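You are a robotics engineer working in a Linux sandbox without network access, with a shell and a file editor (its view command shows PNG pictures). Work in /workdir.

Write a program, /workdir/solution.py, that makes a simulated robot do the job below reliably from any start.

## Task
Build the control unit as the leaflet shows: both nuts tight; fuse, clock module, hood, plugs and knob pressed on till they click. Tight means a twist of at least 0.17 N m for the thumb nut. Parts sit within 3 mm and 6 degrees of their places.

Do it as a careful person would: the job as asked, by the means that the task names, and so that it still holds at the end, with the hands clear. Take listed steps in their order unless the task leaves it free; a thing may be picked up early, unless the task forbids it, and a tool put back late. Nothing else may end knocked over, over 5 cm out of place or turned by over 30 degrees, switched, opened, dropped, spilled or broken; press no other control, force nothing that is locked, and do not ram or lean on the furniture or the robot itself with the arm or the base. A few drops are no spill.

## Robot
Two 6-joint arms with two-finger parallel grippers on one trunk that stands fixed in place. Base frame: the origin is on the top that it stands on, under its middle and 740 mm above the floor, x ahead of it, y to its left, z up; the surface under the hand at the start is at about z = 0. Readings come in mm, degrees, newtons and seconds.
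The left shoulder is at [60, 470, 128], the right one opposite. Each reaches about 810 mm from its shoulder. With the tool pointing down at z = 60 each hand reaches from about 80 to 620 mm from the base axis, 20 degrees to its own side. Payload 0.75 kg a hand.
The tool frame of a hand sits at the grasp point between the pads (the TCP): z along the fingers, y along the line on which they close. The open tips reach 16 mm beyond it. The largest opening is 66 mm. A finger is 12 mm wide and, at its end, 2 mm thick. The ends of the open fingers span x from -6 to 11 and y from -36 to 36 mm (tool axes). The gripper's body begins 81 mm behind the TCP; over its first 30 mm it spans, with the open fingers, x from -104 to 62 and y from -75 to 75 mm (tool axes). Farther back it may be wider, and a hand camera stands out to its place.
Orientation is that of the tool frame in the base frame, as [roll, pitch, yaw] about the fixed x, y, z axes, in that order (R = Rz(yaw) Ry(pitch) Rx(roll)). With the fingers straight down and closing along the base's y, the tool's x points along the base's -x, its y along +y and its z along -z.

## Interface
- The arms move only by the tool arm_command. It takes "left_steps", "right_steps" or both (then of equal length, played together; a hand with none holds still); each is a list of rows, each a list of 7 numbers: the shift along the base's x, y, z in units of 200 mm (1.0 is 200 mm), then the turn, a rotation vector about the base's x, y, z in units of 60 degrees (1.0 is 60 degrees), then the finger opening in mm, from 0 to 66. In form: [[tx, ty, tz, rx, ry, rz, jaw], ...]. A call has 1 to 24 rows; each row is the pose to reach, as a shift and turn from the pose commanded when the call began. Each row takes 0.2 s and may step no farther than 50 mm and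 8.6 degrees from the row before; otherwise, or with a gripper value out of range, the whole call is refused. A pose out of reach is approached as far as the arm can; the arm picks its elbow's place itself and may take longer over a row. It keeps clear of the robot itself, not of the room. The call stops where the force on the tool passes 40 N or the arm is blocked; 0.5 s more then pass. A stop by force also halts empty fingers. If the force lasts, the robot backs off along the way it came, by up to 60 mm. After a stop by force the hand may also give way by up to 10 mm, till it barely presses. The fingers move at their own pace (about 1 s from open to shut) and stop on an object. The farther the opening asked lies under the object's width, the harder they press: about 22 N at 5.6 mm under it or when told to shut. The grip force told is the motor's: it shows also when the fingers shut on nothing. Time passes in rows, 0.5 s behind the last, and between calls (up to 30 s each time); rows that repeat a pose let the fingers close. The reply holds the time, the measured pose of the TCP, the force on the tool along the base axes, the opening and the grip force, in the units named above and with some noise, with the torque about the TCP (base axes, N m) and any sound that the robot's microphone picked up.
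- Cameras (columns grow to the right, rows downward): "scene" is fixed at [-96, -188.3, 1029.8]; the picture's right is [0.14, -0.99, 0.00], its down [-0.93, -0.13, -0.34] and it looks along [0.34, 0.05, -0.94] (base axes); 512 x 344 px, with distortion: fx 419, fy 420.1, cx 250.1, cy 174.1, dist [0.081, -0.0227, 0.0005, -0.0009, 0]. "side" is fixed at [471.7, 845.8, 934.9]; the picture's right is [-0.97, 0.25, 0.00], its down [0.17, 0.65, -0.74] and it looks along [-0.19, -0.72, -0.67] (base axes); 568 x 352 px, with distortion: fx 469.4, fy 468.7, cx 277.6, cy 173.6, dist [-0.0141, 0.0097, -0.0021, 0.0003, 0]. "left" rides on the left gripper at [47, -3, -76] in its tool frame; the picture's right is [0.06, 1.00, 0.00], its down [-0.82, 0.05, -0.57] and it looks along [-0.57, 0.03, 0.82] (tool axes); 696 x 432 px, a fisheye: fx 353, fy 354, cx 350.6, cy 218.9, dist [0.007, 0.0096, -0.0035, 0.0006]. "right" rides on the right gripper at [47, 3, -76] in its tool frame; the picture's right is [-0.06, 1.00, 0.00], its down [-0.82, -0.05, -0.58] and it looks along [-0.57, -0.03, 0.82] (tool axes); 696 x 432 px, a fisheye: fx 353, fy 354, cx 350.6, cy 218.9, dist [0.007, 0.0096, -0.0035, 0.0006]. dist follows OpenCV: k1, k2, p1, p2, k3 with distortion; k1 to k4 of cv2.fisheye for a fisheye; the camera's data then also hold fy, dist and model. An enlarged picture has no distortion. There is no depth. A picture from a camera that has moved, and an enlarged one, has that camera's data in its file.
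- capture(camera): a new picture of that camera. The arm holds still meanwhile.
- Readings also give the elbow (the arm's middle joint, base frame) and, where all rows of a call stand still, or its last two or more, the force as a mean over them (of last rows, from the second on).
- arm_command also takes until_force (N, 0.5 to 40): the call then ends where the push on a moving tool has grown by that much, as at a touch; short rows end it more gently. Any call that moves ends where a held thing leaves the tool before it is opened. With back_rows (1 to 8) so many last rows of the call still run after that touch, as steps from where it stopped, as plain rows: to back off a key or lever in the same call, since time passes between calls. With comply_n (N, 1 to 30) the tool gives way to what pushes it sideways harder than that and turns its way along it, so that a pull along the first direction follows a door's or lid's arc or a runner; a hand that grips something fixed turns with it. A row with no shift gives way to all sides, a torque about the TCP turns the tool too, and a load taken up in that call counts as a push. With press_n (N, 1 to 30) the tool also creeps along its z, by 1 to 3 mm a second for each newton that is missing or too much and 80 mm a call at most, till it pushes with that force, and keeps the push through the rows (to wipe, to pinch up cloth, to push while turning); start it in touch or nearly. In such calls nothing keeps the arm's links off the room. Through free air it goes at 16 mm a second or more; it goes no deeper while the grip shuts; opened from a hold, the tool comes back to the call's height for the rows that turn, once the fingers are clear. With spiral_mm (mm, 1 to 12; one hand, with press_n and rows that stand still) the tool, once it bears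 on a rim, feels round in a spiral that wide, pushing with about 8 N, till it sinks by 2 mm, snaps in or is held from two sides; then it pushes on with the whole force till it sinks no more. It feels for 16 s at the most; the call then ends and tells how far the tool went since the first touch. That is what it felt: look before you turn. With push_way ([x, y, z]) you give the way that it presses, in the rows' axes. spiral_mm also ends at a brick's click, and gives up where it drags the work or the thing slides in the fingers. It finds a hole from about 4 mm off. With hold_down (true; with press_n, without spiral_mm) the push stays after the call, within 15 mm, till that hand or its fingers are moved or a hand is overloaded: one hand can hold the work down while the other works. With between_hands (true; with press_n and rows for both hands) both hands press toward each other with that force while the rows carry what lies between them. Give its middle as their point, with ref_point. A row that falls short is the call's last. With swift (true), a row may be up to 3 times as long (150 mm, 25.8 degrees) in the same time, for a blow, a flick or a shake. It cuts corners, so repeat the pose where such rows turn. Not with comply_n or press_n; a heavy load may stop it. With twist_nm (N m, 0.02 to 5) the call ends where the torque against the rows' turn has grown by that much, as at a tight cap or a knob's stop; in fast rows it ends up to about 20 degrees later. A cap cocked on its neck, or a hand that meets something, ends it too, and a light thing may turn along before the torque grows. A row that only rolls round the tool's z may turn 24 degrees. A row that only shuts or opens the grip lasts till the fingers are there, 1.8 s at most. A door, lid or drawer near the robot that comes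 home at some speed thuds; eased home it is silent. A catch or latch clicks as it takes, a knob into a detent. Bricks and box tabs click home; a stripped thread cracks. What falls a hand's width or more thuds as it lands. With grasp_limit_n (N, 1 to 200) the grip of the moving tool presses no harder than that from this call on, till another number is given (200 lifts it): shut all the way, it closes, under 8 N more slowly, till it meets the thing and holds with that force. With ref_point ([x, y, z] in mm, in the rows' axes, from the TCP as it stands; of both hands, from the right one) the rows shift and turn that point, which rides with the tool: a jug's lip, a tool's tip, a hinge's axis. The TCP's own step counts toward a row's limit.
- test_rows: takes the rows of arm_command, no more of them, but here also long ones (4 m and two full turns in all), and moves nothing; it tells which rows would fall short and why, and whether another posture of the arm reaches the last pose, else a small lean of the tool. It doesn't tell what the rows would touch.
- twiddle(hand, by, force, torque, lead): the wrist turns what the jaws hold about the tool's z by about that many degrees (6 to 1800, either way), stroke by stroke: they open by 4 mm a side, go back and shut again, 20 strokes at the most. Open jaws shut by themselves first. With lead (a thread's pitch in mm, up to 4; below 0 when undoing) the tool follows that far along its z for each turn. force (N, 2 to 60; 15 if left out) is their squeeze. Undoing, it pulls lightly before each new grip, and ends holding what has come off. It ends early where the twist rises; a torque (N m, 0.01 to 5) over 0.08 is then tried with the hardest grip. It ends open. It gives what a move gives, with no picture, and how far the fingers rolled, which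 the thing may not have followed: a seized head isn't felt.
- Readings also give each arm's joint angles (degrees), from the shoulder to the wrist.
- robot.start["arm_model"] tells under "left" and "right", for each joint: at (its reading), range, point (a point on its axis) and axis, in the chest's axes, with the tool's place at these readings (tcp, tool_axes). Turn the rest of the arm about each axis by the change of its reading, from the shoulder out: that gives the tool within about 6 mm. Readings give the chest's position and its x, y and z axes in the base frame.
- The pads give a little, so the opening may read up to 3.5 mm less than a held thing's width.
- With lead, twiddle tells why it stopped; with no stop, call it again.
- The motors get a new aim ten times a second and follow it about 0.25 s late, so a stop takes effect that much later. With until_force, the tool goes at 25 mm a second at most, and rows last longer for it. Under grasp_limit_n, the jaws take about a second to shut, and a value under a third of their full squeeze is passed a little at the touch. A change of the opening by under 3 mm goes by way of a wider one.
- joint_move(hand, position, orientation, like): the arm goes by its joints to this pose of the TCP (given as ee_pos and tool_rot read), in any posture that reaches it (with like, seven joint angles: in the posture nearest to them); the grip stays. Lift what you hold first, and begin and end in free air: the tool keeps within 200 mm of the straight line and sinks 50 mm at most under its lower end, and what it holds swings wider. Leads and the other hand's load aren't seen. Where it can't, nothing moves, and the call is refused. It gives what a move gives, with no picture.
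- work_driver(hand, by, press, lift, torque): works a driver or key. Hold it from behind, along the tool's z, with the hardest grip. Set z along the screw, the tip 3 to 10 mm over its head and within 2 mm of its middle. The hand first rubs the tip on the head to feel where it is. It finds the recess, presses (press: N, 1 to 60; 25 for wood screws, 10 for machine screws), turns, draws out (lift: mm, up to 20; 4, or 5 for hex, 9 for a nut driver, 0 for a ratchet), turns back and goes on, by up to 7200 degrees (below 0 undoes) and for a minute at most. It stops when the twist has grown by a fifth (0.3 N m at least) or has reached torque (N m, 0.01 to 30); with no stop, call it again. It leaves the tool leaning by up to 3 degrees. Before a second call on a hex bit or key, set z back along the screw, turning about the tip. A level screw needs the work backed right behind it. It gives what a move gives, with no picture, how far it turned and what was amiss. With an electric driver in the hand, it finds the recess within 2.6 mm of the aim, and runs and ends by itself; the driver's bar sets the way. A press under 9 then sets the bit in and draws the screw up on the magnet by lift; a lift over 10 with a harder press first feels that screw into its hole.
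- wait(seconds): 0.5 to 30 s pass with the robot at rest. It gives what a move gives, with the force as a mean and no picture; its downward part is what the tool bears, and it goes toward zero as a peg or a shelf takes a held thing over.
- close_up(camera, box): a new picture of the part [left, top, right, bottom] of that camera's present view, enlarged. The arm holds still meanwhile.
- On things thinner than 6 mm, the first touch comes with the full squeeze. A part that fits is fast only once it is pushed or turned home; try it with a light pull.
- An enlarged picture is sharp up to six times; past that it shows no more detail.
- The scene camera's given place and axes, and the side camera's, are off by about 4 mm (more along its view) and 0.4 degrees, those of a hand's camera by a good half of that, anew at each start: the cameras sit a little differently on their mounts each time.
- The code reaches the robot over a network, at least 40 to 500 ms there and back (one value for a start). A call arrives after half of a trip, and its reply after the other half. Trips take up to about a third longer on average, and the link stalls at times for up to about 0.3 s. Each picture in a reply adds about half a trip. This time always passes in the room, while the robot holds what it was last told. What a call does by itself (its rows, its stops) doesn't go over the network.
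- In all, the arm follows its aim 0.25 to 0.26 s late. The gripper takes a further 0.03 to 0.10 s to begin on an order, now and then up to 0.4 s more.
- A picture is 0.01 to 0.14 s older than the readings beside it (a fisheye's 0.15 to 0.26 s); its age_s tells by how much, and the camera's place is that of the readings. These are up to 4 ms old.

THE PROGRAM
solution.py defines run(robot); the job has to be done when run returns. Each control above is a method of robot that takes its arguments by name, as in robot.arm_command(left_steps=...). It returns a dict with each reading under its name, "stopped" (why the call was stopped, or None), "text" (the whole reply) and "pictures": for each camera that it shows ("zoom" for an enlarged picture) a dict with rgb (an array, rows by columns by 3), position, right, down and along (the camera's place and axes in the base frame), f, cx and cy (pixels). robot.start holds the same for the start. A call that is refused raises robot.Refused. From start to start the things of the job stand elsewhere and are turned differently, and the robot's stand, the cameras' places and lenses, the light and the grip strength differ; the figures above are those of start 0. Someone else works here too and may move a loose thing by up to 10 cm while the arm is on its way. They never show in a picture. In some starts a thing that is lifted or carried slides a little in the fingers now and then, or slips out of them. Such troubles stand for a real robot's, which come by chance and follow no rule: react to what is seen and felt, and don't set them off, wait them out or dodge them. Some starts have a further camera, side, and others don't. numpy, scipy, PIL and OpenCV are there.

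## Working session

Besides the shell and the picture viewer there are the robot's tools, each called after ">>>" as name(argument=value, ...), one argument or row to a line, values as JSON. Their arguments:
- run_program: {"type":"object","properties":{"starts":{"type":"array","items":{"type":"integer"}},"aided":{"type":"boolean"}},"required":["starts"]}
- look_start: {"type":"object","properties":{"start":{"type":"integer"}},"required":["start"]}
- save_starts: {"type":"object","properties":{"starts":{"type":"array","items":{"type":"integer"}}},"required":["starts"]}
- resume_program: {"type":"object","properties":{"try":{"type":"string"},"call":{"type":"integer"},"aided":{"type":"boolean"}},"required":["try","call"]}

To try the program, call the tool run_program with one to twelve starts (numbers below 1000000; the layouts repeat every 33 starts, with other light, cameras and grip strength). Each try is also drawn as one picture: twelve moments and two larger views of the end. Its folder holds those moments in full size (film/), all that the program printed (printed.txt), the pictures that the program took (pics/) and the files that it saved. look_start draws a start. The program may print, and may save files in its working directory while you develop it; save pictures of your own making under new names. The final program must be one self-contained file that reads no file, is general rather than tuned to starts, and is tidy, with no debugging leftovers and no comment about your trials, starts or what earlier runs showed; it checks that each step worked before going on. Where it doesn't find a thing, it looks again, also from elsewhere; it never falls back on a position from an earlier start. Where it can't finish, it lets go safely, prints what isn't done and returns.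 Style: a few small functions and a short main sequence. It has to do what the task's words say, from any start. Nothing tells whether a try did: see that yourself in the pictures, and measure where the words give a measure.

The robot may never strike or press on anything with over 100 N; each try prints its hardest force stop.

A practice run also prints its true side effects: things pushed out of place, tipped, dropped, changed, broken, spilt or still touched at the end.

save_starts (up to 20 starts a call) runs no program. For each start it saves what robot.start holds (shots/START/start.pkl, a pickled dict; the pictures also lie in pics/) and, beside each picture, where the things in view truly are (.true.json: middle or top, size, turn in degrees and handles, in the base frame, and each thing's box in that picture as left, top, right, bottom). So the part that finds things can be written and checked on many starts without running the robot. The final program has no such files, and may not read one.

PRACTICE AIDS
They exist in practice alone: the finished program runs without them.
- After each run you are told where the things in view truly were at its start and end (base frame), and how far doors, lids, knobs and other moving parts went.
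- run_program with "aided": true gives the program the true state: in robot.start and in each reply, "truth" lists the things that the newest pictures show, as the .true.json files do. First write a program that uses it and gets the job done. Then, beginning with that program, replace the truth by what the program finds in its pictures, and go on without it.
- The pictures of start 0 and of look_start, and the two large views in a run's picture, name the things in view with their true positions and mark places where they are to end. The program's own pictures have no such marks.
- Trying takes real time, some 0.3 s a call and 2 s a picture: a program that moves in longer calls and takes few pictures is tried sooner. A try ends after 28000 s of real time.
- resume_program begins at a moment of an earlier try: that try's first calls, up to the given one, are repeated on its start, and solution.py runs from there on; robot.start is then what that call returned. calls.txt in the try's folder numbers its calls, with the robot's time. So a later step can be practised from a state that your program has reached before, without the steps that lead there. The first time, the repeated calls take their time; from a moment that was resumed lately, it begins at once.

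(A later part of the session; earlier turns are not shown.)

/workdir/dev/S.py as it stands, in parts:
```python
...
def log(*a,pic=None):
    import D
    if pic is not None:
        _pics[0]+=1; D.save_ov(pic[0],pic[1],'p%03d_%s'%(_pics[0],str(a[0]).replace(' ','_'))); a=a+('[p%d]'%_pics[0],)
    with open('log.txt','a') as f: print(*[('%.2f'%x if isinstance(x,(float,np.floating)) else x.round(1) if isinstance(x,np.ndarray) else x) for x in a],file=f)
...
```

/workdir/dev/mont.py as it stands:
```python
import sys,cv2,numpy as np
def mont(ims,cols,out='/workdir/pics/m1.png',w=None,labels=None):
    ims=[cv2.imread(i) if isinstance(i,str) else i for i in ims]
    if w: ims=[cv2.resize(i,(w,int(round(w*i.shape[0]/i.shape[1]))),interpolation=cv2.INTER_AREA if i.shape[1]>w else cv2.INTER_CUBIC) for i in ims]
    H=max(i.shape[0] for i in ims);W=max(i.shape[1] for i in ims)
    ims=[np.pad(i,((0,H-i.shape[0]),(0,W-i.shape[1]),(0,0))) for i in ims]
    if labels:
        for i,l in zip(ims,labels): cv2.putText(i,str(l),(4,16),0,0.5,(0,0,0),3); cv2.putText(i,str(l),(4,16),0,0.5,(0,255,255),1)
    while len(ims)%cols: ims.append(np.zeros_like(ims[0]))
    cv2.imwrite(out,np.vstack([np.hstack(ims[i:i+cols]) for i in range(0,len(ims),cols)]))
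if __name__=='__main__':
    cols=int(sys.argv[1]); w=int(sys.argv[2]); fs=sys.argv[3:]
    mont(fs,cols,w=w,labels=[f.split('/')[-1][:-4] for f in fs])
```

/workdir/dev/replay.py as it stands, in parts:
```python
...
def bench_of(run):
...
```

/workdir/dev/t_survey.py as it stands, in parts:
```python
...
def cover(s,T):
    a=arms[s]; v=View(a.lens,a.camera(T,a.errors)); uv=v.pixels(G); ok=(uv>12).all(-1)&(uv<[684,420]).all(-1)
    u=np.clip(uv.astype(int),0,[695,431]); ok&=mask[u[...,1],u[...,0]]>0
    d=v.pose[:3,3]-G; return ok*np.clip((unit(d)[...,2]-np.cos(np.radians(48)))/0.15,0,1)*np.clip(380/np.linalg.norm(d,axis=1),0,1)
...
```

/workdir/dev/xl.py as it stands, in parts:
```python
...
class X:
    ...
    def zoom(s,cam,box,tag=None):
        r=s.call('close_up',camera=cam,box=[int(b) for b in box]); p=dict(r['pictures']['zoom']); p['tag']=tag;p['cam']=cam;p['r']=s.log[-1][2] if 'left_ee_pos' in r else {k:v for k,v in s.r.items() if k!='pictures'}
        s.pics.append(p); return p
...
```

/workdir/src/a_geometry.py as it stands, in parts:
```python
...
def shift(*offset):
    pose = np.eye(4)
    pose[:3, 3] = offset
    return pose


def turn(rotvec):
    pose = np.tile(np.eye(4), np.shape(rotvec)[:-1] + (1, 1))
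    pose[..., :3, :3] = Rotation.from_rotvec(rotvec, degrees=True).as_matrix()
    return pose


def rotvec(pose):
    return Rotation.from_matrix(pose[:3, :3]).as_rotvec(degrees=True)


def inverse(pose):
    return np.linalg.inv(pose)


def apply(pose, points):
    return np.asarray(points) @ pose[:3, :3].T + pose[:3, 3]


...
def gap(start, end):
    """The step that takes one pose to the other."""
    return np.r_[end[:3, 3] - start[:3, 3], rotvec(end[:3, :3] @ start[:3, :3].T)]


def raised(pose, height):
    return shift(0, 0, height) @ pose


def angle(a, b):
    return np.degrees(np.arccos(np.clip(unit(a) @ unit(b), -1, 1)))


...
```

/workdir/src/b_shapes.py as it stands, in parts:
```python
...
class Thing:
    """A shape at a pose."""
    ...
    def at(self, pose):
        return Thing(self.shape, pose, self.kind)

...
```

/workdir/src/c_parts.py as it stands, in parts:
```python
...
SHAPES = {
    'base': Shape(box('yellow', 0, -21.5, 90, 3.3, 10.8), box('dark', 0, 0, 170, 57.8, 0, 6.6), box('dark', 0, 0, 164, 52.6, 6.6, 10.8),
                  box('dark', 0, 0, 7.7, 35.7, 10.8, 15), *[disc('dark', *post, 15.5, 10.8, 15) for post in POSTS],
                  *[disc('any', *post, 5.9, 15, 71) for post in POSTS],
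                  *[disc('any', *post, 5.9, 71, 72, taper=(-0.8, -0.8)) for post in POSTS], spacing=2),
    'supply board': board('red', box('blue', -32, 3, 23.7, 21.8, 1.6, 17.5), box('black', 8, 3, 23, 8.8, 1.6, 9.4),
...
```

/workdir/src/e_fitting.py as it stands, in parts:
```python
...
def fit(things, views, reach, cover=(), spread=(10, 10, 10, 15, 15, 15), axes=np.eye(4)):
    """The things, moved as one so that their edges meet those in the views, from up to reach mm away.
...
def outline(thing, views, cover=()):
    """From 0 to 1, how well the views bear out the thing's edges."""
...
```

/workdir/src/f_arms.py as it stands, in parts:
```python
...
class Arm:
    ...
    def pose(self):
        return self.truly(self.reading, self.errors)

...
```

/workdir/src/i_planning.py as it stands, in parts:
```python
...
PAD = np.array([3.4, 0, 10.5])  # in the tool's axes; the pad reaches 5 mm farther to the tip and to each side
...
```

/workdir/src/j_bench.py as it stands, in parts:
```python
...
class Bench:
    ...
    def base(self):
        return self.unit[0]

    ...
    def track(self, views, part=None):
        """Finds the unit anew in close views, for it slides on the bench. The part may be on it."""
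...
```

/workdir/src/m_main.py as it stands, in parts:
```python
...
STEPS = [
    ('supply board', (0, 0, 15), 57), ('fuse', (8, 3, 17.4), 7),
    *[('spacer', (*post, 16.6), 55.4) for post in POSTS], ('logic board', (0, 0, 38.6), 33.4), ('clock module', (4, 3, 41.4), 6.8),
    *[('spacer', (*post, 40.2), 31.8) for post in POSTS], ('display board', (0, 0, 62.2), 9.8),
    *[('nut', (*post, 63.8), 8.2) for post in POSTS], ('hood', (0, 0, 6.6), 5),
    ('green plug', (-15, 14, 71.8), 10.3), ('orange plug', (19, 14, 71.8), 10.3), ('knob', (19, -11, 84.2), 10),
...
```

View /workdir/pics/m1.png

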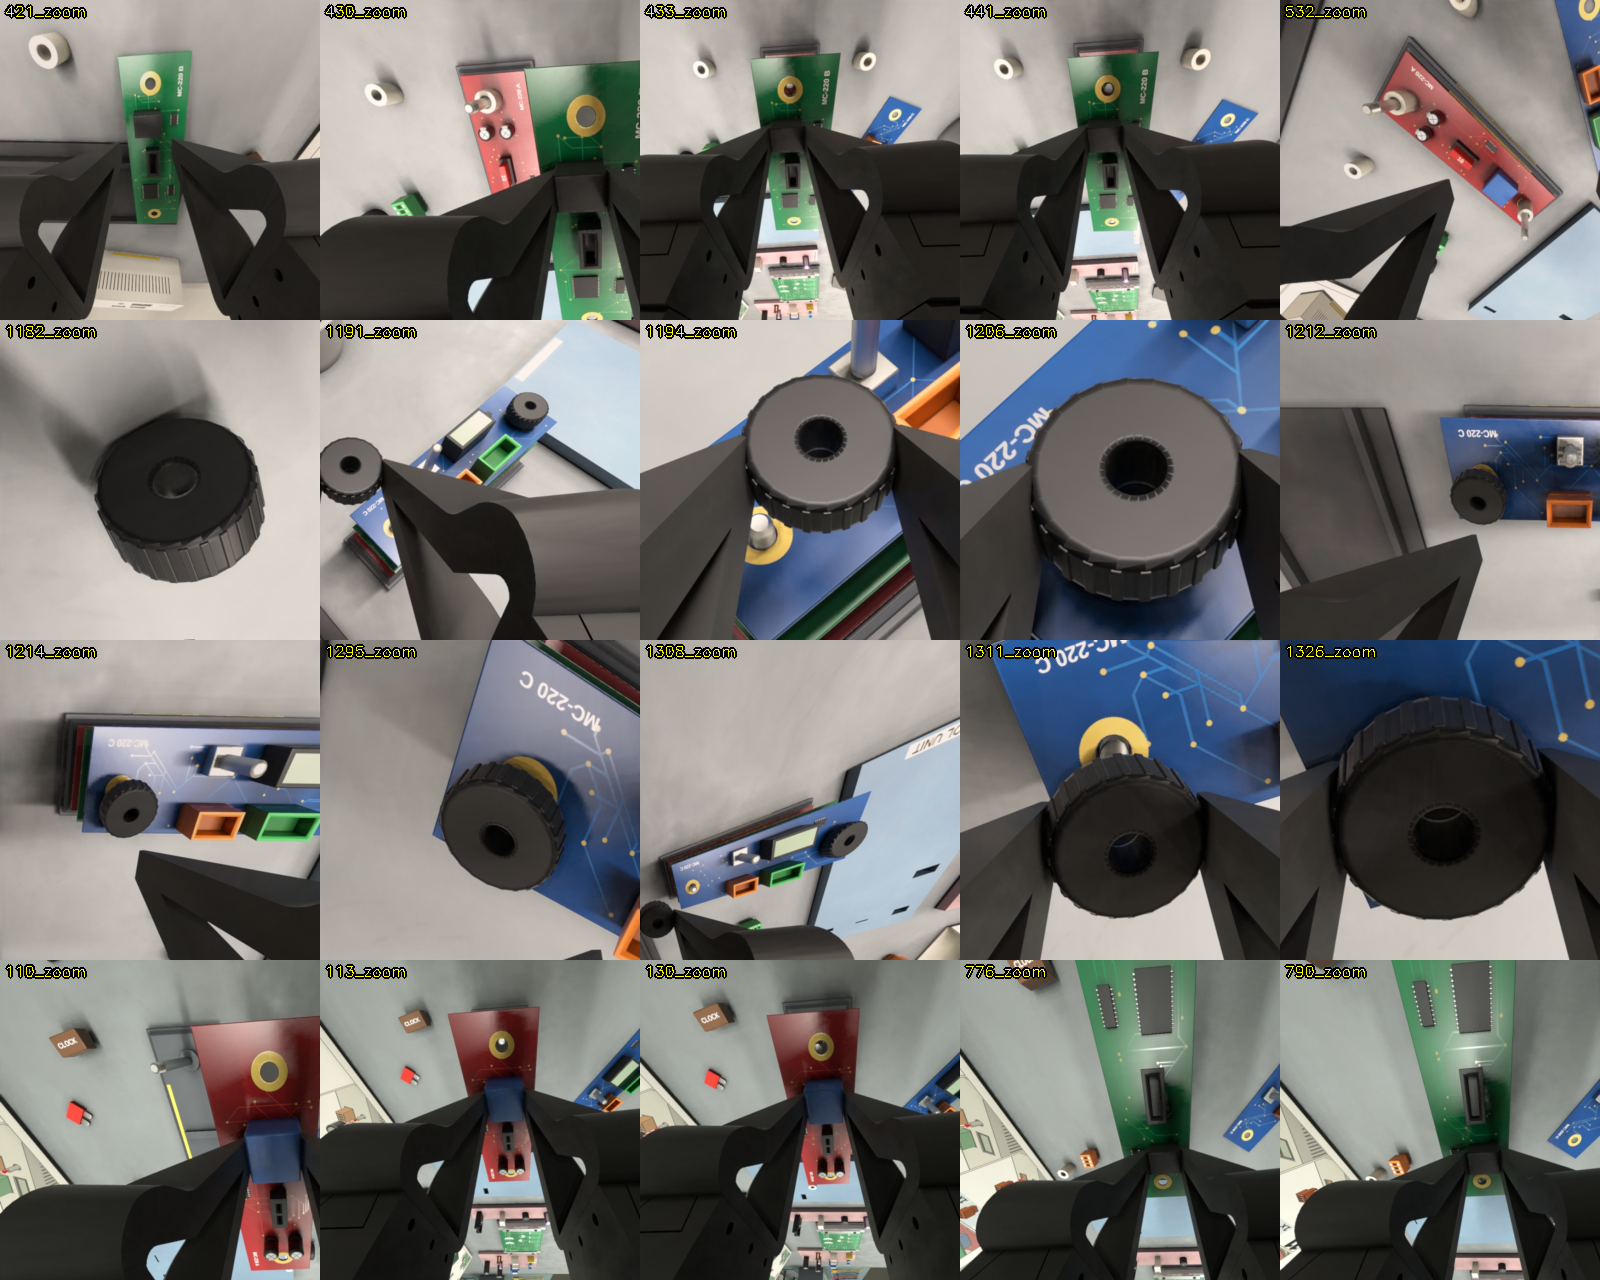

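```bash
cd /workdir; cat >> dev/replay.py <<'E'
def set_unit(B,n,pose):
    B.unit=[Thing(SHAPES['base'],pose,'base')]+[Thing(SHAPES[k],pose@shift(*p),k) for k,p,e in STEPS[:n]]
def side_of(B,run,i):
    """which arm took the zoom: the one for which the unit's fit is better"""
E
cat > /tmp/w/t6.py <<'E'
import sys; sys.path[:0]=['/workdir/dev']
from replay import *
import S
os.makedirs('/tmp/w/rp',exist_ok=True); os.chdir('/tmp/w/rp'); os.system('rm -f *')
def held_in(v,kind,home,heights):
    best=[]
    for h,sp in itertools.product(heights,[0]):
        # part above its home, brought to the pads sideways
        t=Thing(SHAPES[kind],raised(home,h),kind)
        t,=fit([t],[v],5,spread=(4,4,4,3,3,3)); t,=fit([t],[v],2,spread=(4,4,4,5,5,5)); best.append((outline(t,[v]),t))
    return max(best,key=lambda p:p[0])
def case(s,n,base,side,jaw,a,b,c):
    B=bench_of('/workdir/runs/043_start%d'%s); kind,place,entry=STEPS[n]
    set_unit(B,n,shift(*base[:2],0)@turn(Z*base[2])); va,vb,vc=[B.zoom(i,side,jaw) for i in(a,b,c)]
    print(s,kind,side,'tool',vb.tool[:3,3],'tilt',angle(-vb.tool[:3,2],Z).round())
    q,t=held_in(vb,kind,B.base.pose@shift(*place),np.arange(entry+10,entry+60,3)); rel=inverse(vb.tool)@t.pose
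    for v in (va,vb): v.cover.append(t.at(v.tool@rel))
    try: B.track([va,vb])
    except Trouble as e: print(e)
    home=B.base.pose@shift(*place); print('  base',B.base.pose[:3,3],rotvec(B.base.pose),'held %.2f'%q,gap(home,t.pose),'pad in part',apply(inverse(rel),PAD))
    t2,=fit([t.at(vc.tool@rel)],[vc],4,spread=(2,.7,1.5,2,6,2),axes=vc.tool)
    print('  probe by arm',gap(home,vc.tool@rel),'seen %.2f'%outline(t2,[vc]),gap(home,t2.pose),'entry',entry)
    log('probe',pic=(vc,[t2,*B.unit]))
    return B,vc,t2,home
if __name__=='__main__':
  for side in 'lr':
    case(44,4,(246,-48,-93),side,18,430,433,441)
    case(44,5,(245,-50,-93),side,23,591,594,604)
    case(44,10,(244,-51,-93),side,23,1191,1194,1206)
    case(72,1,(244,-41,-83),side,18,200,203,217)
    case(72,1,(247,-39,-82),side,18,460,463,476)
    case(67,1,(113,-42,98),side,18,192,195,213)
    case(67,1,(113,-42,98),side,18,218,221,228)
E
python3 /tmp/w/t6.py; grep track /tmp/w/rp/log.txt
```

```text
44 logic board l tool [248.18 -73.86 109.36] tilt 0.0
the unit is not where it was
  base [246. -48.   0.] [ -0.  -0. -93.] held 0.65 [-4.79  3.51 52.42 -0.68  0.51 -1.03] pad in part [32.29  8.52  7.52]
  probe by arm [-2.47 -2.27 31.11 -0.67  0.53 -1.24] seen 0.65 [-2.46 -2.24 31.17 -0.58  0.57 -1.21] entry 33.4
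44 clock module l tool [252.52 -58.24  94.81] tilt 0.0
the unit is not where it was
  base [245. -50.   0.] [ -0.  -0. -93.] held 0.84 [-6.43 -0.57 39.03 -1.5   1.78 -0.74] pad in part [2.48 7.87 4.05]
  probe by arm [-9.79  7.28 17.38  0.6  22.02 -0.29] seen 0.81 [-9.92  7.27 17.5   0.44 23.2  -0.33] entry 6.8
44 nut l tool [194.19  42.63  90.91] tilt 56.0
the unit is not where it was
  base [244. -51.   0.] [ -0.  -0. -93.] held 0.00 [ 0.   0.  18.2  0.   0.   0. ] pad in part [-160.1   -65.41    5.82]
  probe by arm [-23.66  -4.56   1.5   -0.59  -1.12  -6.73] seen 0.00 [-23.66  -4.56   1.5   -0.59  -1.12  -6.73] entry 8.2
72 fuse l tool [261.73 -40.42  55.16] tilt 41.0
the unit is not where it was
  base [244. -41.   0.] [  0.   0. -83.] held 0.57 [ 3.64 -2.59 25.88 -1.44 -3.68 -2.24] pad in part [-9.95  1.96  6.34]
  probe by arm [ 7.36 -2.96 -2.3  -1.2  -4.64 -2.9 ] seen 0.42 [ 7.27 -2.95 -2.41 -1.1  -2.92 -2.66] entry 7
72 fuse l tool [234.32 -47.69  73.69] tilt 39.0
  base [255.57 -32.11  -0.02] [  0.    -0.03 -80.11] held 0.82 [-8.3  -4.37 32.58 -0.16  2.63 -3.78] pad in part [ 2.11 -9.12 17.33]
  probe by arm [-2.68 -6.65  5.37 -0.67  3.16 -3.56] seen 0.69 [-2.59 -6.66  5.06 -0.71  3.09 -3.47] entry 7
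67 fuse l tool [116.89 -32.37  66.19] tilt 33.0
the unit is not where it was
  base [113. -42.   0.] [ 0.  0. 98.] held 0.66 [-2.89  0.04 51.87 -0.28 -0.2   0.66] pad in part [  0.89  -2.44 -10.02]
  probe by arm [ -3.96   2.25  27.01   2.56 -10.98   0.89] seen 0.60 [ -3.59   2.26  26.9    2.5  -12.54   0.73] entry 7
67 fuse l tool [118.01 -30.35  66.49] tilt 22.0
the unit is not where it was
  base [113. -42.   0.] [ 0.  0. 98.] held 0.70 [-1.41  2.7  29.44 -0.11 -0.55  1.25] pad in part [ 0.2  -3.6  11.18]
  probe by arm [-0.38  1.23  2.85 -0.06 -0.58  1.43] seen 0.66 [-0.35  1.16  2.88  0.05 -0.55  1.46] entry 7
44 logic board r tool [254.35 -82.84 115.26] tilt 0.0
  base [249.04 -45.58   0.58] [ -0.05  -0.06 -93.13] held 0.68 [ 0.04 -0.45 54.94  0.04  0.24 -0.1 ] pad in part [39.89  7.33 10.64]
  probe by arm [-0.18  0.44 30.98  0.06  0.3  -0.14] seen 0.67 [-0.2   0.49 31.03  0.16  0.24 -0.08] entry 33.4
44 clock module r tool [250.92 -52.31  95.33] tilt 0.0
  base [246.68 -47.61   0.27] [  0.36  -0.28 -92.66] held 0.86 [-1.85  0.57 35.84 -2.21  1.27 -0.21] pad in part [1.19 0.17 7.25]
  probe by arm [-3.11  0.13 12.58 -1.03 21.37 -0.25] seen 0.86 [-3.27  0.15 12.37 -1.43 22.71 -0.18] entry 6.8
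44 nut r tool [ 267.2  -113.14  110.75] tilt 55.0
  base [244.45 -47.13  -0.3 ] [ -0.1   -0.   -93.48] held 0.37 [ 0.47 -8.03 17.42  1.23 -0.73  0.62] pad in part [-12.41  14.91  26.05]
  probe by arm [ -9.78 -13.01  -6.39   0.68  -2.03  -5.79] seen 0.35 [ -9.51 -13.15  -6.61   0.59  -2.7   -5.77] entry 8.2
72 fuse r tool [263.78 -46.39  69.94] tilt 44.0
  base [243.56 -40.19  -0.49] [ -0.    -0.1  -83.14] held 0.86 [ 2.73 -0.67 31.13  0.73 -1.22  1.85] pad in part [-0.43  4.35 16.66]
  probe by arm [ 4.88  1.85  2.1   0.9  -2.24  1.18] seen 0.91 [ 4.96  1.85  2.24  0.91 -2.74  0.81] entry 7
72 fuse r tool [233.07 -50.98  69.45] tilt 35.0
  base [244.37 -40.85   0.  ] [  0.05  -0.07 -82.79] held 0.77 [-2.43 -0.01 35.72 -1.07  6.98 -0.4 ] pad in part [ 1.   -5.38  9.07]
  probe by arm [ 3.67 -2.09  8.94 -1.56  7.39 -0.13] seen 0.66 [ 3.72 -2.11  8.61 -1.58  7.37 -0.12] entry 7
67 fuse r tool [122.77 -32.83  68.08] tilt 35.0
  base [113.61 -39.07  -0.35] [ 0.13  0.02 97.65] held 0.69 [-0.53 -1.25 29.17 -0.55 -2.38 -0.26] pad in part [-2.01 -5.34 14.99]
  probe by arm [  2.96   1.94   3.25   2.18 -13.22  -0.31] seen 0.73 [  3.17   2.05   3.64   2.7  -14.46  -0.04] entry 7
67 fuse r tool [123.66 -31.05  67.22] tilt 24.0
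  base [113.49 -39.89  -0.12] [ 0.06 -0.03 97.86] held 0.85 [ 0.03  1.29 30.06 -0.66  1.09  0.2 ] pad in part [-1.94 -6.41 11.82]
  probe by arm [ 1.15 -0.18  3.53 -0.62  1.03  0.31] seen 0.85 [ 0.77 -0.19  3.34 -0.72  1.76  0.1 ] entry 7
track [ 1.2  8.6  0.1 -0.  -0.   0.1] 0.13 27 0.24 0.26 [p1]
track [-0.7 -1.7  0.1 -0.   0.  -0.1] 0.08 27 0.16 0.16 [p3]
track [ 0. -0.  0.  0.  0.  0.] 0.00 27 0.00 0.00 [p5]
track [ 7.9  9.8  0.1  0.   0.  -2.5] 0.09 27 0.20 0.25 [p7]
track [ 8.6  6.9 -0.  -0.  -0.   1.9] -0.02 27 0.25 0.46 [p9]
track [-2.6 -1.6 -0.   0.  -0.1  0.3] -0.03 27 0.32 0.37 [p11]
track [-1.4 -1.3 -0.4 -0.  -0.   0.7] -0.41 27 0.40 0.40 [p13]
track [ 3.   2.4  0.6 -0.1 -0.  -0.1] 0.58 1 0.61 0.61 [p15]
track [ 1.7  2.4  0.3  0.  -0.4  0.3] 0.27 27 0.56 0.57 [p17]
track [ 0.4  3.9 -0.3 -0.1  0.1 -0.5] -0.30 27 0.45 0.46 [p19]
track [-0.4  0.8 -0.5 -0.1 -0.1 -0.1] -0.49 1 0.68 0.68 [p21]
track [-2.6 -1.9  0.  -0.  -0.1 -0.8] 0.00 27 0.56 0.56 [p23]
track [ 0.6  2.9 -0.3  0.1  0.1 -0.4] -0.35 3 0.59 0.62 [p25]
track [ 0.5  2.1 -0.1  0.1  0.  -0.1] -0.12 3 0.52 0.67 [p27]
```

```bash
cd /workdir; python3 dev/mont.py 4 400 $(for i in 009 010 021 022 025 026 027 028 017 018 019 020; do ls /tmp/w/rp/p$i*; done)
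```

```text
(no output)
```

View /workdir/pics/m1.png

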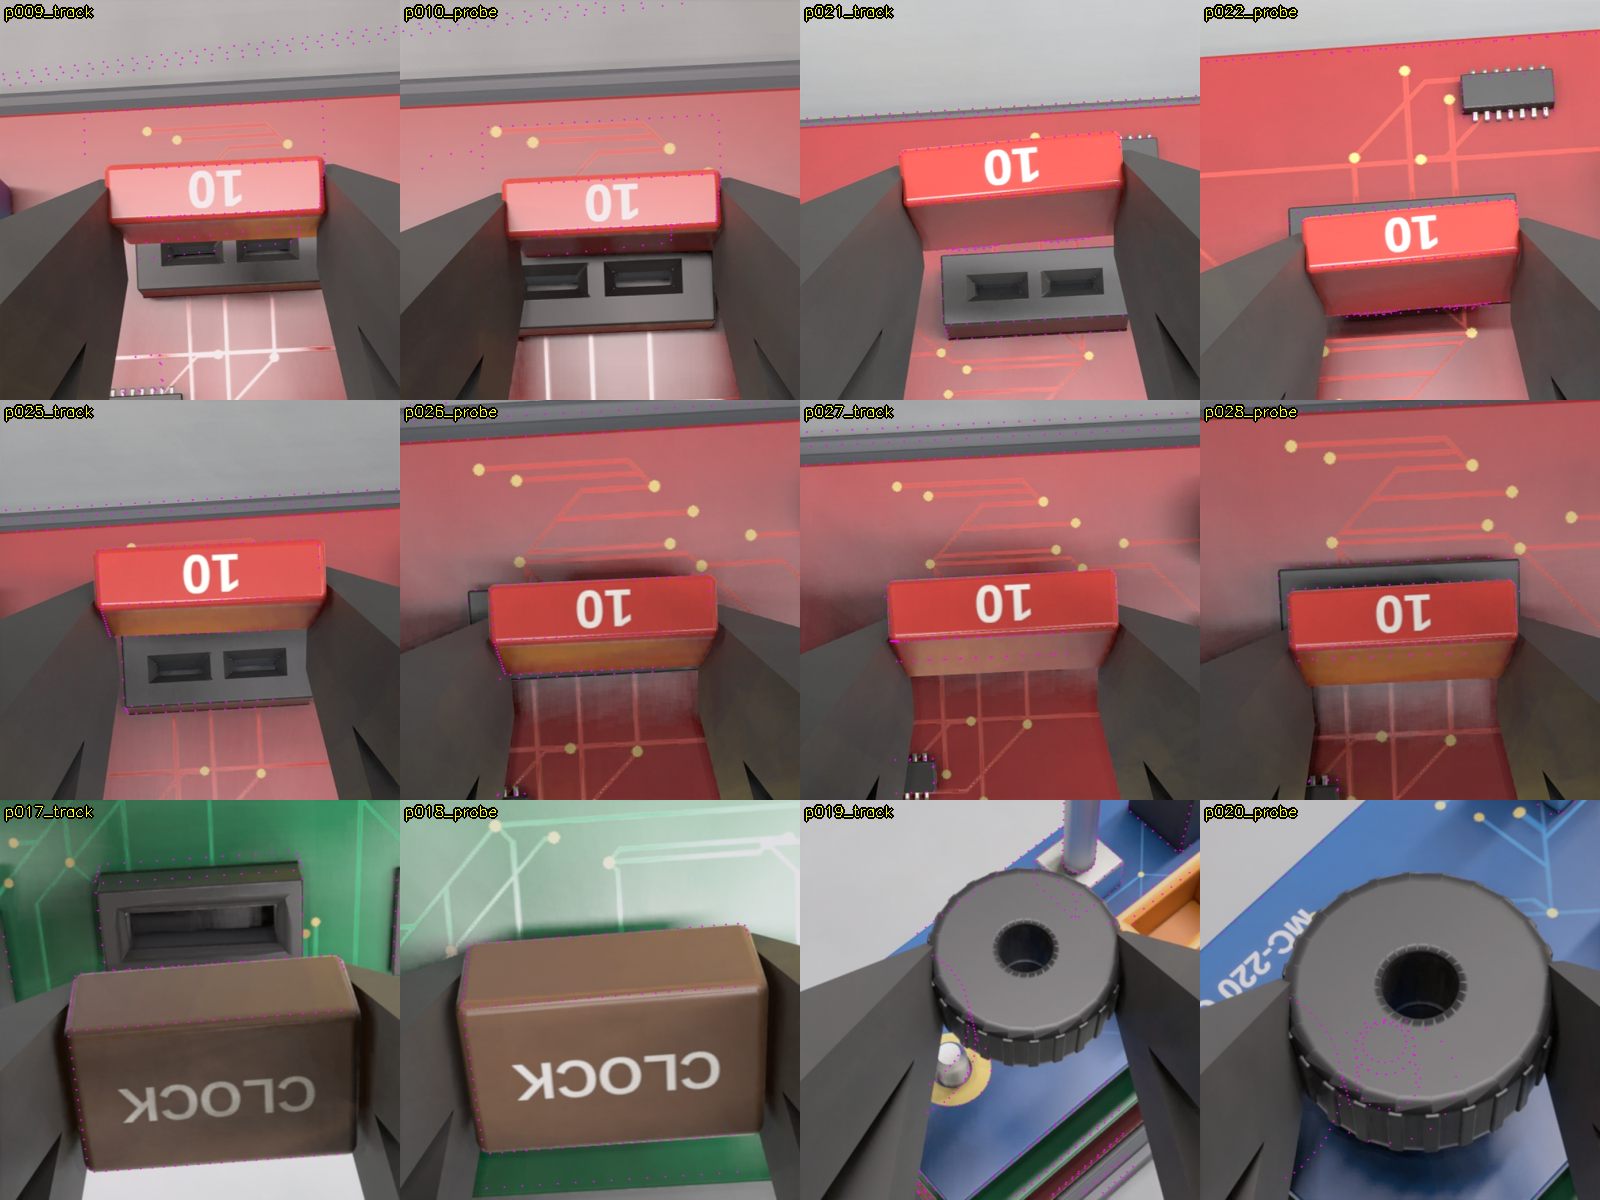

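```bash
cd /workdir; ls src; wc -l src/*; cmp solution.py bak/solution_043.py && echo same; cat src/k_handling.py
```

```text
a_geometry.py
b_shapes.py
c_parts.py
d_views.py
e_fitting.py
e_search.py
f_arms.py
g_calibration.py
h_survey.py
i_planning.py
j_bench.py
k_handling.py
l_nuts.py
m_main.py
    97 src/a_geometry.py
   177 src/b_shapes.py
    65 src/c_parts.py
    58 src/d_views.py
   108 src/e_fitting.py
   179 src/e_search.py
   228 src/f_arms.py
    88 src/g_calibration.py
    79 src/h_survey.py
   143 src/i_planning.py
   257 src/j_bench.py
   288 src/k_handling.py
   111 src/l_nuts.py
    83 src/m_main.py
  1961 total
same


# ---------------------------------------------------------------- picking up and setting down

def pinning_pose(bench, arm, picker, point):
    """The pose with the shut fingertips on the tray as near to the point as the other hand lets them, or None."""
    relief = Relief(bench.things() + [Thing(hand(66, 0), picker.pose)])
    ahead = np.degrees(np.arctan2(*(point - arm.shoulder)[1::-1]))
    for away in range(24, 73, 8):
        spots = np.array([point - away * turn(Z * (ahead + side))[:3, 0] for side in range(-90, 91, 30)])
        poses = [tool_pose(spot, ahead + heading, pitch) @ shift(*-TIP) for spot in spots[relief.heights[relief.cells(spots)] > 12]
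                 for heading in range(-30, 31, 15) for pitch in (-15, -30, -45)]
        poses = [pose for pose in poses if leeway(arm, pose) > 3 and relief.clears(apply(raised(pose, 4), hand_points(0, 0)), 6)]
        if poses:
            return handiest(arm, np.array(poses), arm.wanted)


def pull_out(bench, picker, thing):
    """Draws a part slowly out of the tray, which is so light that the other hand has to hold it down."""
    helper = next(arm for arm in bench.arms if arm is not picker)
    tool = pinning_pose(bench, helper, picker, np.r_[thing.centre[:2], TRAY_TOP])
    if tool is None:
        return
    above, height = perch(helper, tool), picker.pose[2, 3]
    behind = shift(*-200 * unit(tool[:3, 2] * [1, 1, 0])) @ above
    helper.swing(behind, 0)
    try:
        helper.slide(above, speed=100)
        helper.slide(raised(tool, 20), speed=100)
        helper.creep(raised(tool, 3), 2)
        helper.bear(tool[2, 3] - 8, 22)
        log('pinned', tool[:3, 3] - thing.centre, gap(tool, helper.pose), helper.read('contact_force'))  #DBG
        for _ in range(50):
            picker.sink(-2 * (picker.load > -14), min(picker.load - 3, 0))
            picker.call('wait', seconds=1.5)
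            log(' pull', picker.pose[2, 3] - height, picker.read('contact_force'), picker.read('opening'))  #DBG
            if picker.pose[2, 3] > height + 12:
                return
        let_go(picker)
        raise Trouble(f'the {thing.kind} sticks in the tray')
    finally:
        helper.ease()
        helper.slide(above)
        helper.slide(behind)
        park(helper)


def pick(bench, thing, grasp):
    """Takes a loose part, after a last look at it from just above."""
    arm, cover = grasp.arm, bench.things(thing)
    bench.go(arm, raised(thing.pose @ grasp.pose, 35), grasp.opening)
    views = [arm.close_up(thing.corners, 1.5)]
    fitted, = fit([thing], views, 4, cover, (3, 3, 0.1, 0.3, 0.3, 0.01 if thing.kind in ROUND else 3))
    log('hover', gap(thing.pose, fitted.pose), outline(fitted, views, cover), 'tilt', angle(-(thing.pose @ grasp.pose)[:3, 2], Z), grasp.pose[:3, 3], pic=(views[0], [fitted]))  #DBG
    if outline(fitted, views, cover) < 0.5 * bench.strictness:
        bench.doubted.append(thing)
        raise Trouble(f'the {thing.kind} is not where it was')
    tool = fitted.pose @ grasp.pose
    arm.slide(raised(tool, 20), speed=80)
    arm.creep(tool, 2)
    arm.bear(tool[2, 3] + 0.3, 5, 3)
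    arm.ease()
    arm.grip(0)
    log('shut', gap(tool, arm.pose), arm.read('opening'), grasp.width)  #DBG
    if abs(arm.read('opening') - grasp.width + 1) > 3:
        raise Trouble(f'the fingers missed the {thing.kind}')
    arm.held = thing.at(shift(*(inverse(arm.pose) @ tool)[:3, 3] * [1, 0, 1]) @ inverse(grasp.pose))
    arm.origin = fitted.pose
    if bench.sticks(thing):
        pull_out(bench, arm, thing)
    bench.loose.remove(thing)
    arm.slide(raised(arm.pose, 20), speed=50)


def look_in_hand(arm, points=()):
    """Sees how the held part sits in the fingers, in a picture that also takes in the points."""
    view = arm.close_up(np.vstack([apply(arm.pose, arm.held.corners), *points]), 1.4)
    expected, found = view.cover.pop(), []
    for pitch, slid in itertools.product((0, -12, 12, -24, 24), (0, 5)):
        start = expected.at(view.tool @ shift(*PAD + Z * slid) @ turn(Y * pitch) @ shift(*-PAD) @ arm.held.pose)
        thing, = fit([start], [view], 4 if start.shape.small else 8, spread=(2, 0.7, 1.5, 2, 6, 2), axes=view.tool)
        found.append((outline(thing, [view]) * (0.9 if found else 1), thing))
        if found[0][0] > 0.6:
            break
    score, thing = max(found, key=lambda pair: pair[0])
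    log('in hand', gap(inverse(view.tool) @ expected.pose @ shift(*expected.shape.centre), inverse(view.tool) @ thing.pose @ shift(*thing.shape.centre)), *[q for q, _ in found], arm.read('opening'), pic=(view, [thing]))  #DBG
    if score < 0.4 or arm.read('opening') < 2:
        raise Trouble(f'the {thing.kind} is not in the fingers as it was')
    arm.held = thing.at(inverse(view.tool) @ thing.pose)
    view.cover.append(thing)
    return view


def let_go(arm):
    """Opens the fingers a little and rises."""
    arm.ease(max(3, arm.load / 3))
    arm.held = None
    arm.grip(arm.read('opening') + 8)
    arm.slide(raised(arm.pose, 25), speed=60)


def set_down(bench, arm, pose):
    thing, tool = arm.held.at(pose), pose @ inverse(arm.held.pose)
    bench.go(arm, raised(tool, 25))
    arm.creep(raised(tool, 5), 2)
    arm.bear(tool[2, 3] - 1.5, 4.5, 4)
    log('down', gap(tool, arm.pose))  #DBG
    let_go(arm)
    bench.loose.append(thing)
    return thing


def make_room(bench, things):
    """Lays the first of these loose parts that can be grasped on a free spot."""
    for thing in things:
        move = bench.clearing(thing)
        if move:
            thing = bench.examine(thing, move)
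            move = bench.clearing(thing)
        if move:
            pick(bench, thing, move[0])
            set_down(bench, move[0].arm, move[1])
            bench.doubted.clear()
            return


def fetch(bench, kind, place):
    """Picks up such a part, setting it down and grasping it anew till it is held so that it can be mounted.

    Gives the arm, and the place turned as the part will sit there.
    """
    parts = [thing for thing in bench.loose if thing.kind == kind]
    if not parts:
        if bench.failures > 2:  # it may lie under a large part
            make_room(bench, [thing for thing in bench.loose if not thing.shape.small][bench.failures - 3:])
        raise Trouble(f'no {kind} is to be seen')
    thing, goal = parts[bench.failures // 2 % len(parts)], bench.base.pose @ place
    for _ in range(5):
        move = bench.plan(thing, goal)
        if move or not bench.in_the_way(thing, 0):
            thing = bench.examine(thing, move)
            move = bench.plan(thing, goal)
        if not move:
            make_room(bench, bench.in_the_way(thing, 0) or bench.in_the_way(thing, 30))
            raise Trouble(f'there is no room to grasp the {kind}')
        grasp, pose, final = move
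        pick(bench, thing, grasp)
        if final:
            return grasp.arm, inverse(bench.base.pose) @ pose
        thing = set_down(bench, grasp.arm, pose)
    raise Trouble(f'the {kind} could not be turned upright')


def free_hand(bench):
    """Lays what the working hand holds on a free spot, or else back where it was."""
    arm = bench.busy
    if arm and arm.held and arm.read('opening') > 2:
        lift(arm)
        thing, width = arm.held.at(arm.pose @ arm.held.pose), arm.read('opening')
        layings = bench.layings(thing, [Grasp(arm, inverse(arm.held.pose), width, width, 0)], bench.relief())
        set_down(bench, arm, next(layings, (None, arm.origin))[1])
    elif arm and (arm.held or arm.jaw == 0):
        let_go(arm)


# ---------------------------------------------------------------- mounting

CLICKING = ('fuse', 'clock module', 'hood', 'green plug', 'orange plug', 'knob')


def guide_for(bench, kind):
    """That piece of the unit which guides such a part, and what may hide it."""
    if bench.top.kind == 'hood':
        display = [thing for thing in bench.unit if 'board' in thing.kind][-1]
        return Thing(SHAPES['terminals'], display.pose), bench.unit[bench.unit.index(bench.top) + 1:]
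    guide = bench.top if kind in CLICKING and kind != 'hood' else bench.base
    return guide, [thing for thing in bench.unit if thing is not guide]


def line_up(bench, arm, place, entry):
    """Brings the held part over its place and measures both; gives the tool's pose with the part at home."""
    tool, small = bench.base.pose @ place @ inverse(arm.held.pose), arm.held.shape.small
    corners, whole = apply(tool, arm.held.corners), np.vstack([thing.corners for thing in bench.unit])
    height = entry + 22 if small else max(entry + 22, whole[:, 2].max() - corners[:, 2].min() + 12)
    aside = tool[:3, 1] * [1, 1, 0] * (40 if small else 45 + 1.2 * arm.held.shape.size[2])
    beside = [perch(arm, shift(*way * aside) @ perch(arm, raised(tool, height))) for way in (1, -1)]
    bench.go(arm, handiest(arm, np.array(beside), arm.angles(tool)))
    views = [arm.close_up(whole)]
    arm.slide(perch(arm, raised(tool, height)))
    if arm.pose[2, 3] > tool[2, 3] + height + 8:
        arm.slide(raised(tool, height), speed=100)
    views.append(look_in_hand(arm, [corners]))
    bench.track(views)
    guide, cover = guide_for(bench, arm.held.kind)
    fitted, = fit([guide], views, 1.5, cover, (0.5, 0.5, 0.1, 0.1, 0.1, 0.3))
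    log('guide', gap(guide.pose, fitted.pose), outline(fitted, views, cover))  #DBG
    return fitted.pose @ inverse(guide.pose) @ bench.base.pose @ place @ inverse(arm.held.pose)


def close_in(arm, tool):
    """Creeps down to the pose, starting anew till the tool ends right on it."""
    for attempt in range(5):
        if attempt or angle(arm.pose[:3, 2], tool[:3, 2]) > 1.5:
            height = max(arm.pose[2, 3] - tool[2, 3], 18)
            arm.take_bearings()
            arm.slide(raised(tool, height + 14), speed=80)
            arm.slide(raised(tool, height), speed=80)
        miss = arm.creep(tool, 4)
        log(' close in', miss, gap(tool, arm.pose))  #DBG
        if miss < 0.7 + 0.1 * attempt:
            return


def thread_on(bench, arm, place, entry):
    """Gets the held part into its guide, trying anew where it meets the rim; gives the tool's height at home."""
    kind, clicks = arm.held.kind, arm.clicks
    for attempt in range(6):
        aside = shift(*turn(Z * 90 * attempt)[:3, 0] * 0.8 * (attempt > 1))
        tool = line_up(bench, arm, place, entry)
        home = tool @ arm.held.pose
        close_in(arm, aside @ raised(tool, entry + 2))
        arm.bear(tool[2, 3] + entry - 4.5, 13 if kind in CLICKING else 7, 6.5)
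        if arm.clicks > clicks:
            return tool[2, 3]
        look_in_hand(arm)
        ends = np.outer([-0.35, 0.35], X * arm.held.shape.size)
        misses = apply(arm.pose @ arm.held.pose, ends) - apply(home, ends)
        log('probe', gap(home, arm.pose @ arm.held.pose), entry - misses[:, 2], arm.read('contact_force'))  #DBG
        if misses[:, 2].min() > entry + 6:
            raise Trouble(f'something is in the way of the {kind}')
        if misses[:, 2].max() < entry - 1.7 and np.linalg.norm(misses[:, :2].mean(0)) < 4.5:
            return (home @ inverse(arm.held.pose))[2, 3]
        arm.ease()
        arm.slide(raised(arm.pose, 20), speed=50)
    raise Trouble(f'the {kind} does not go in')


def mount(bench, kind, place, entry):
    """Fetches such a part, lowers it to its place, presses it there if it is one that clicks, and lets go."""
    arm, place = fetch(bench, kind, place)
    clicks, bench.brought = arm.clicks, True
    height = thread_on(bench, arm, place, entry)
    if kind in CLICKING:
        if arm.clicks == clicks:
            arm.bear(height - 6, 22)
        arm.bear(height - 6, 14, 3)
    else:
        arm.bear(height + 0.5, 7, 14)
    log('home', arm.pose[2, 3] - height, arm.read('contact_force'))  #DBG
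    if 'board' in kind and arm.pose[2, 3] > height + 8:
        raise Trouble(f'the {kind} jams')
    let_go(arm)


def press(bench, part):
    """Presses on the part with the shut fingertips till something clicks; gives how high above its supposed top they end."""
    point = apply(part.pose, [0, 2.5 * (part.kind == 'hood'), part.shape.corners[:, 2].max()])
    arm, relief = bench.arms_for(point)[0], bench.relief()
    poses = [tool_pose(point, heading) @ shift(*-TIP) for heading in range(0, 360, 15)]
    poses = [pose for pose in poses if relief.clears(apply(raised(pose, 9), hand_points(0, 0)), 1)] or poses
    tool = handiest(arm, np.array(poses), arm.wanted)
    bench.go(arm, raised(tool, 22), 0)
    close_in(arm, raised(tool, 3))
    arm.bear(tool[2, 3] - 14, 24)
    felt = arm.pose[2, 3] - tool[2, 3]
    arm.ease()
    arm.slide(raised(arm.pose, 20), speed=50)
    return felt


def inspect(bench, kind, place, entry):
    """Looks at a place on the unit; gives how high above it such a part stands, or None. One that is amiss counts as loose."""
    part = Thing(SHAPES[kind], bench.base.pose @ place, kind)
    arm = bench.busy or bench.arms_for(part.centre)[0]
    views = bench.look(arm, apply(part.pose, part.shape.centre + (part.shape.corners - part.shape.centre) * (3 if part.shape.small else 1)))
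    bench.track(views, part)
    home = bench.base.pose @ place
    starts = [part.at(raised(home, height)) for height in ([0, entry / 2, entry] if entry < 15 else [0])]
    found = [fit(fit([start], views, 4, bench.unit), views, 2, bench.unit)[0] for start in starts]
    seen_part = max(found, key=lambda thing: agreement(thing, views, bench.unit))
    miss = gap(home, seen_part.pose)
    log('placed', miss, outline(seen_part, views, bench.unit), agreement(seen_part, views, bench.unit), pic=(views[0], [seen_part, *bench.unit]))  #DBG
    if outline(seen_part, views, bench.unit) < (0.4 if part.shape.small else 0.32) or agreement(seen_part, views, bench.unit) < 0.18:
        return None
    askew = max(angle(seen_part.pose[:3, 2], home[:3, 2]), abs(miss[5]) * (kind not in ROUND))
    if np.linalg.norm((seen_part.centre - part.at(home).centre)[:2]) < 2.7 and askew < (15 if part.shape.small else 4):
        return miss[2]
    bench.loose = [seen_part] + [thing for thing in bench.loose if np.linalg.norm(thing.centre - seen_part.centre) > 12]
```

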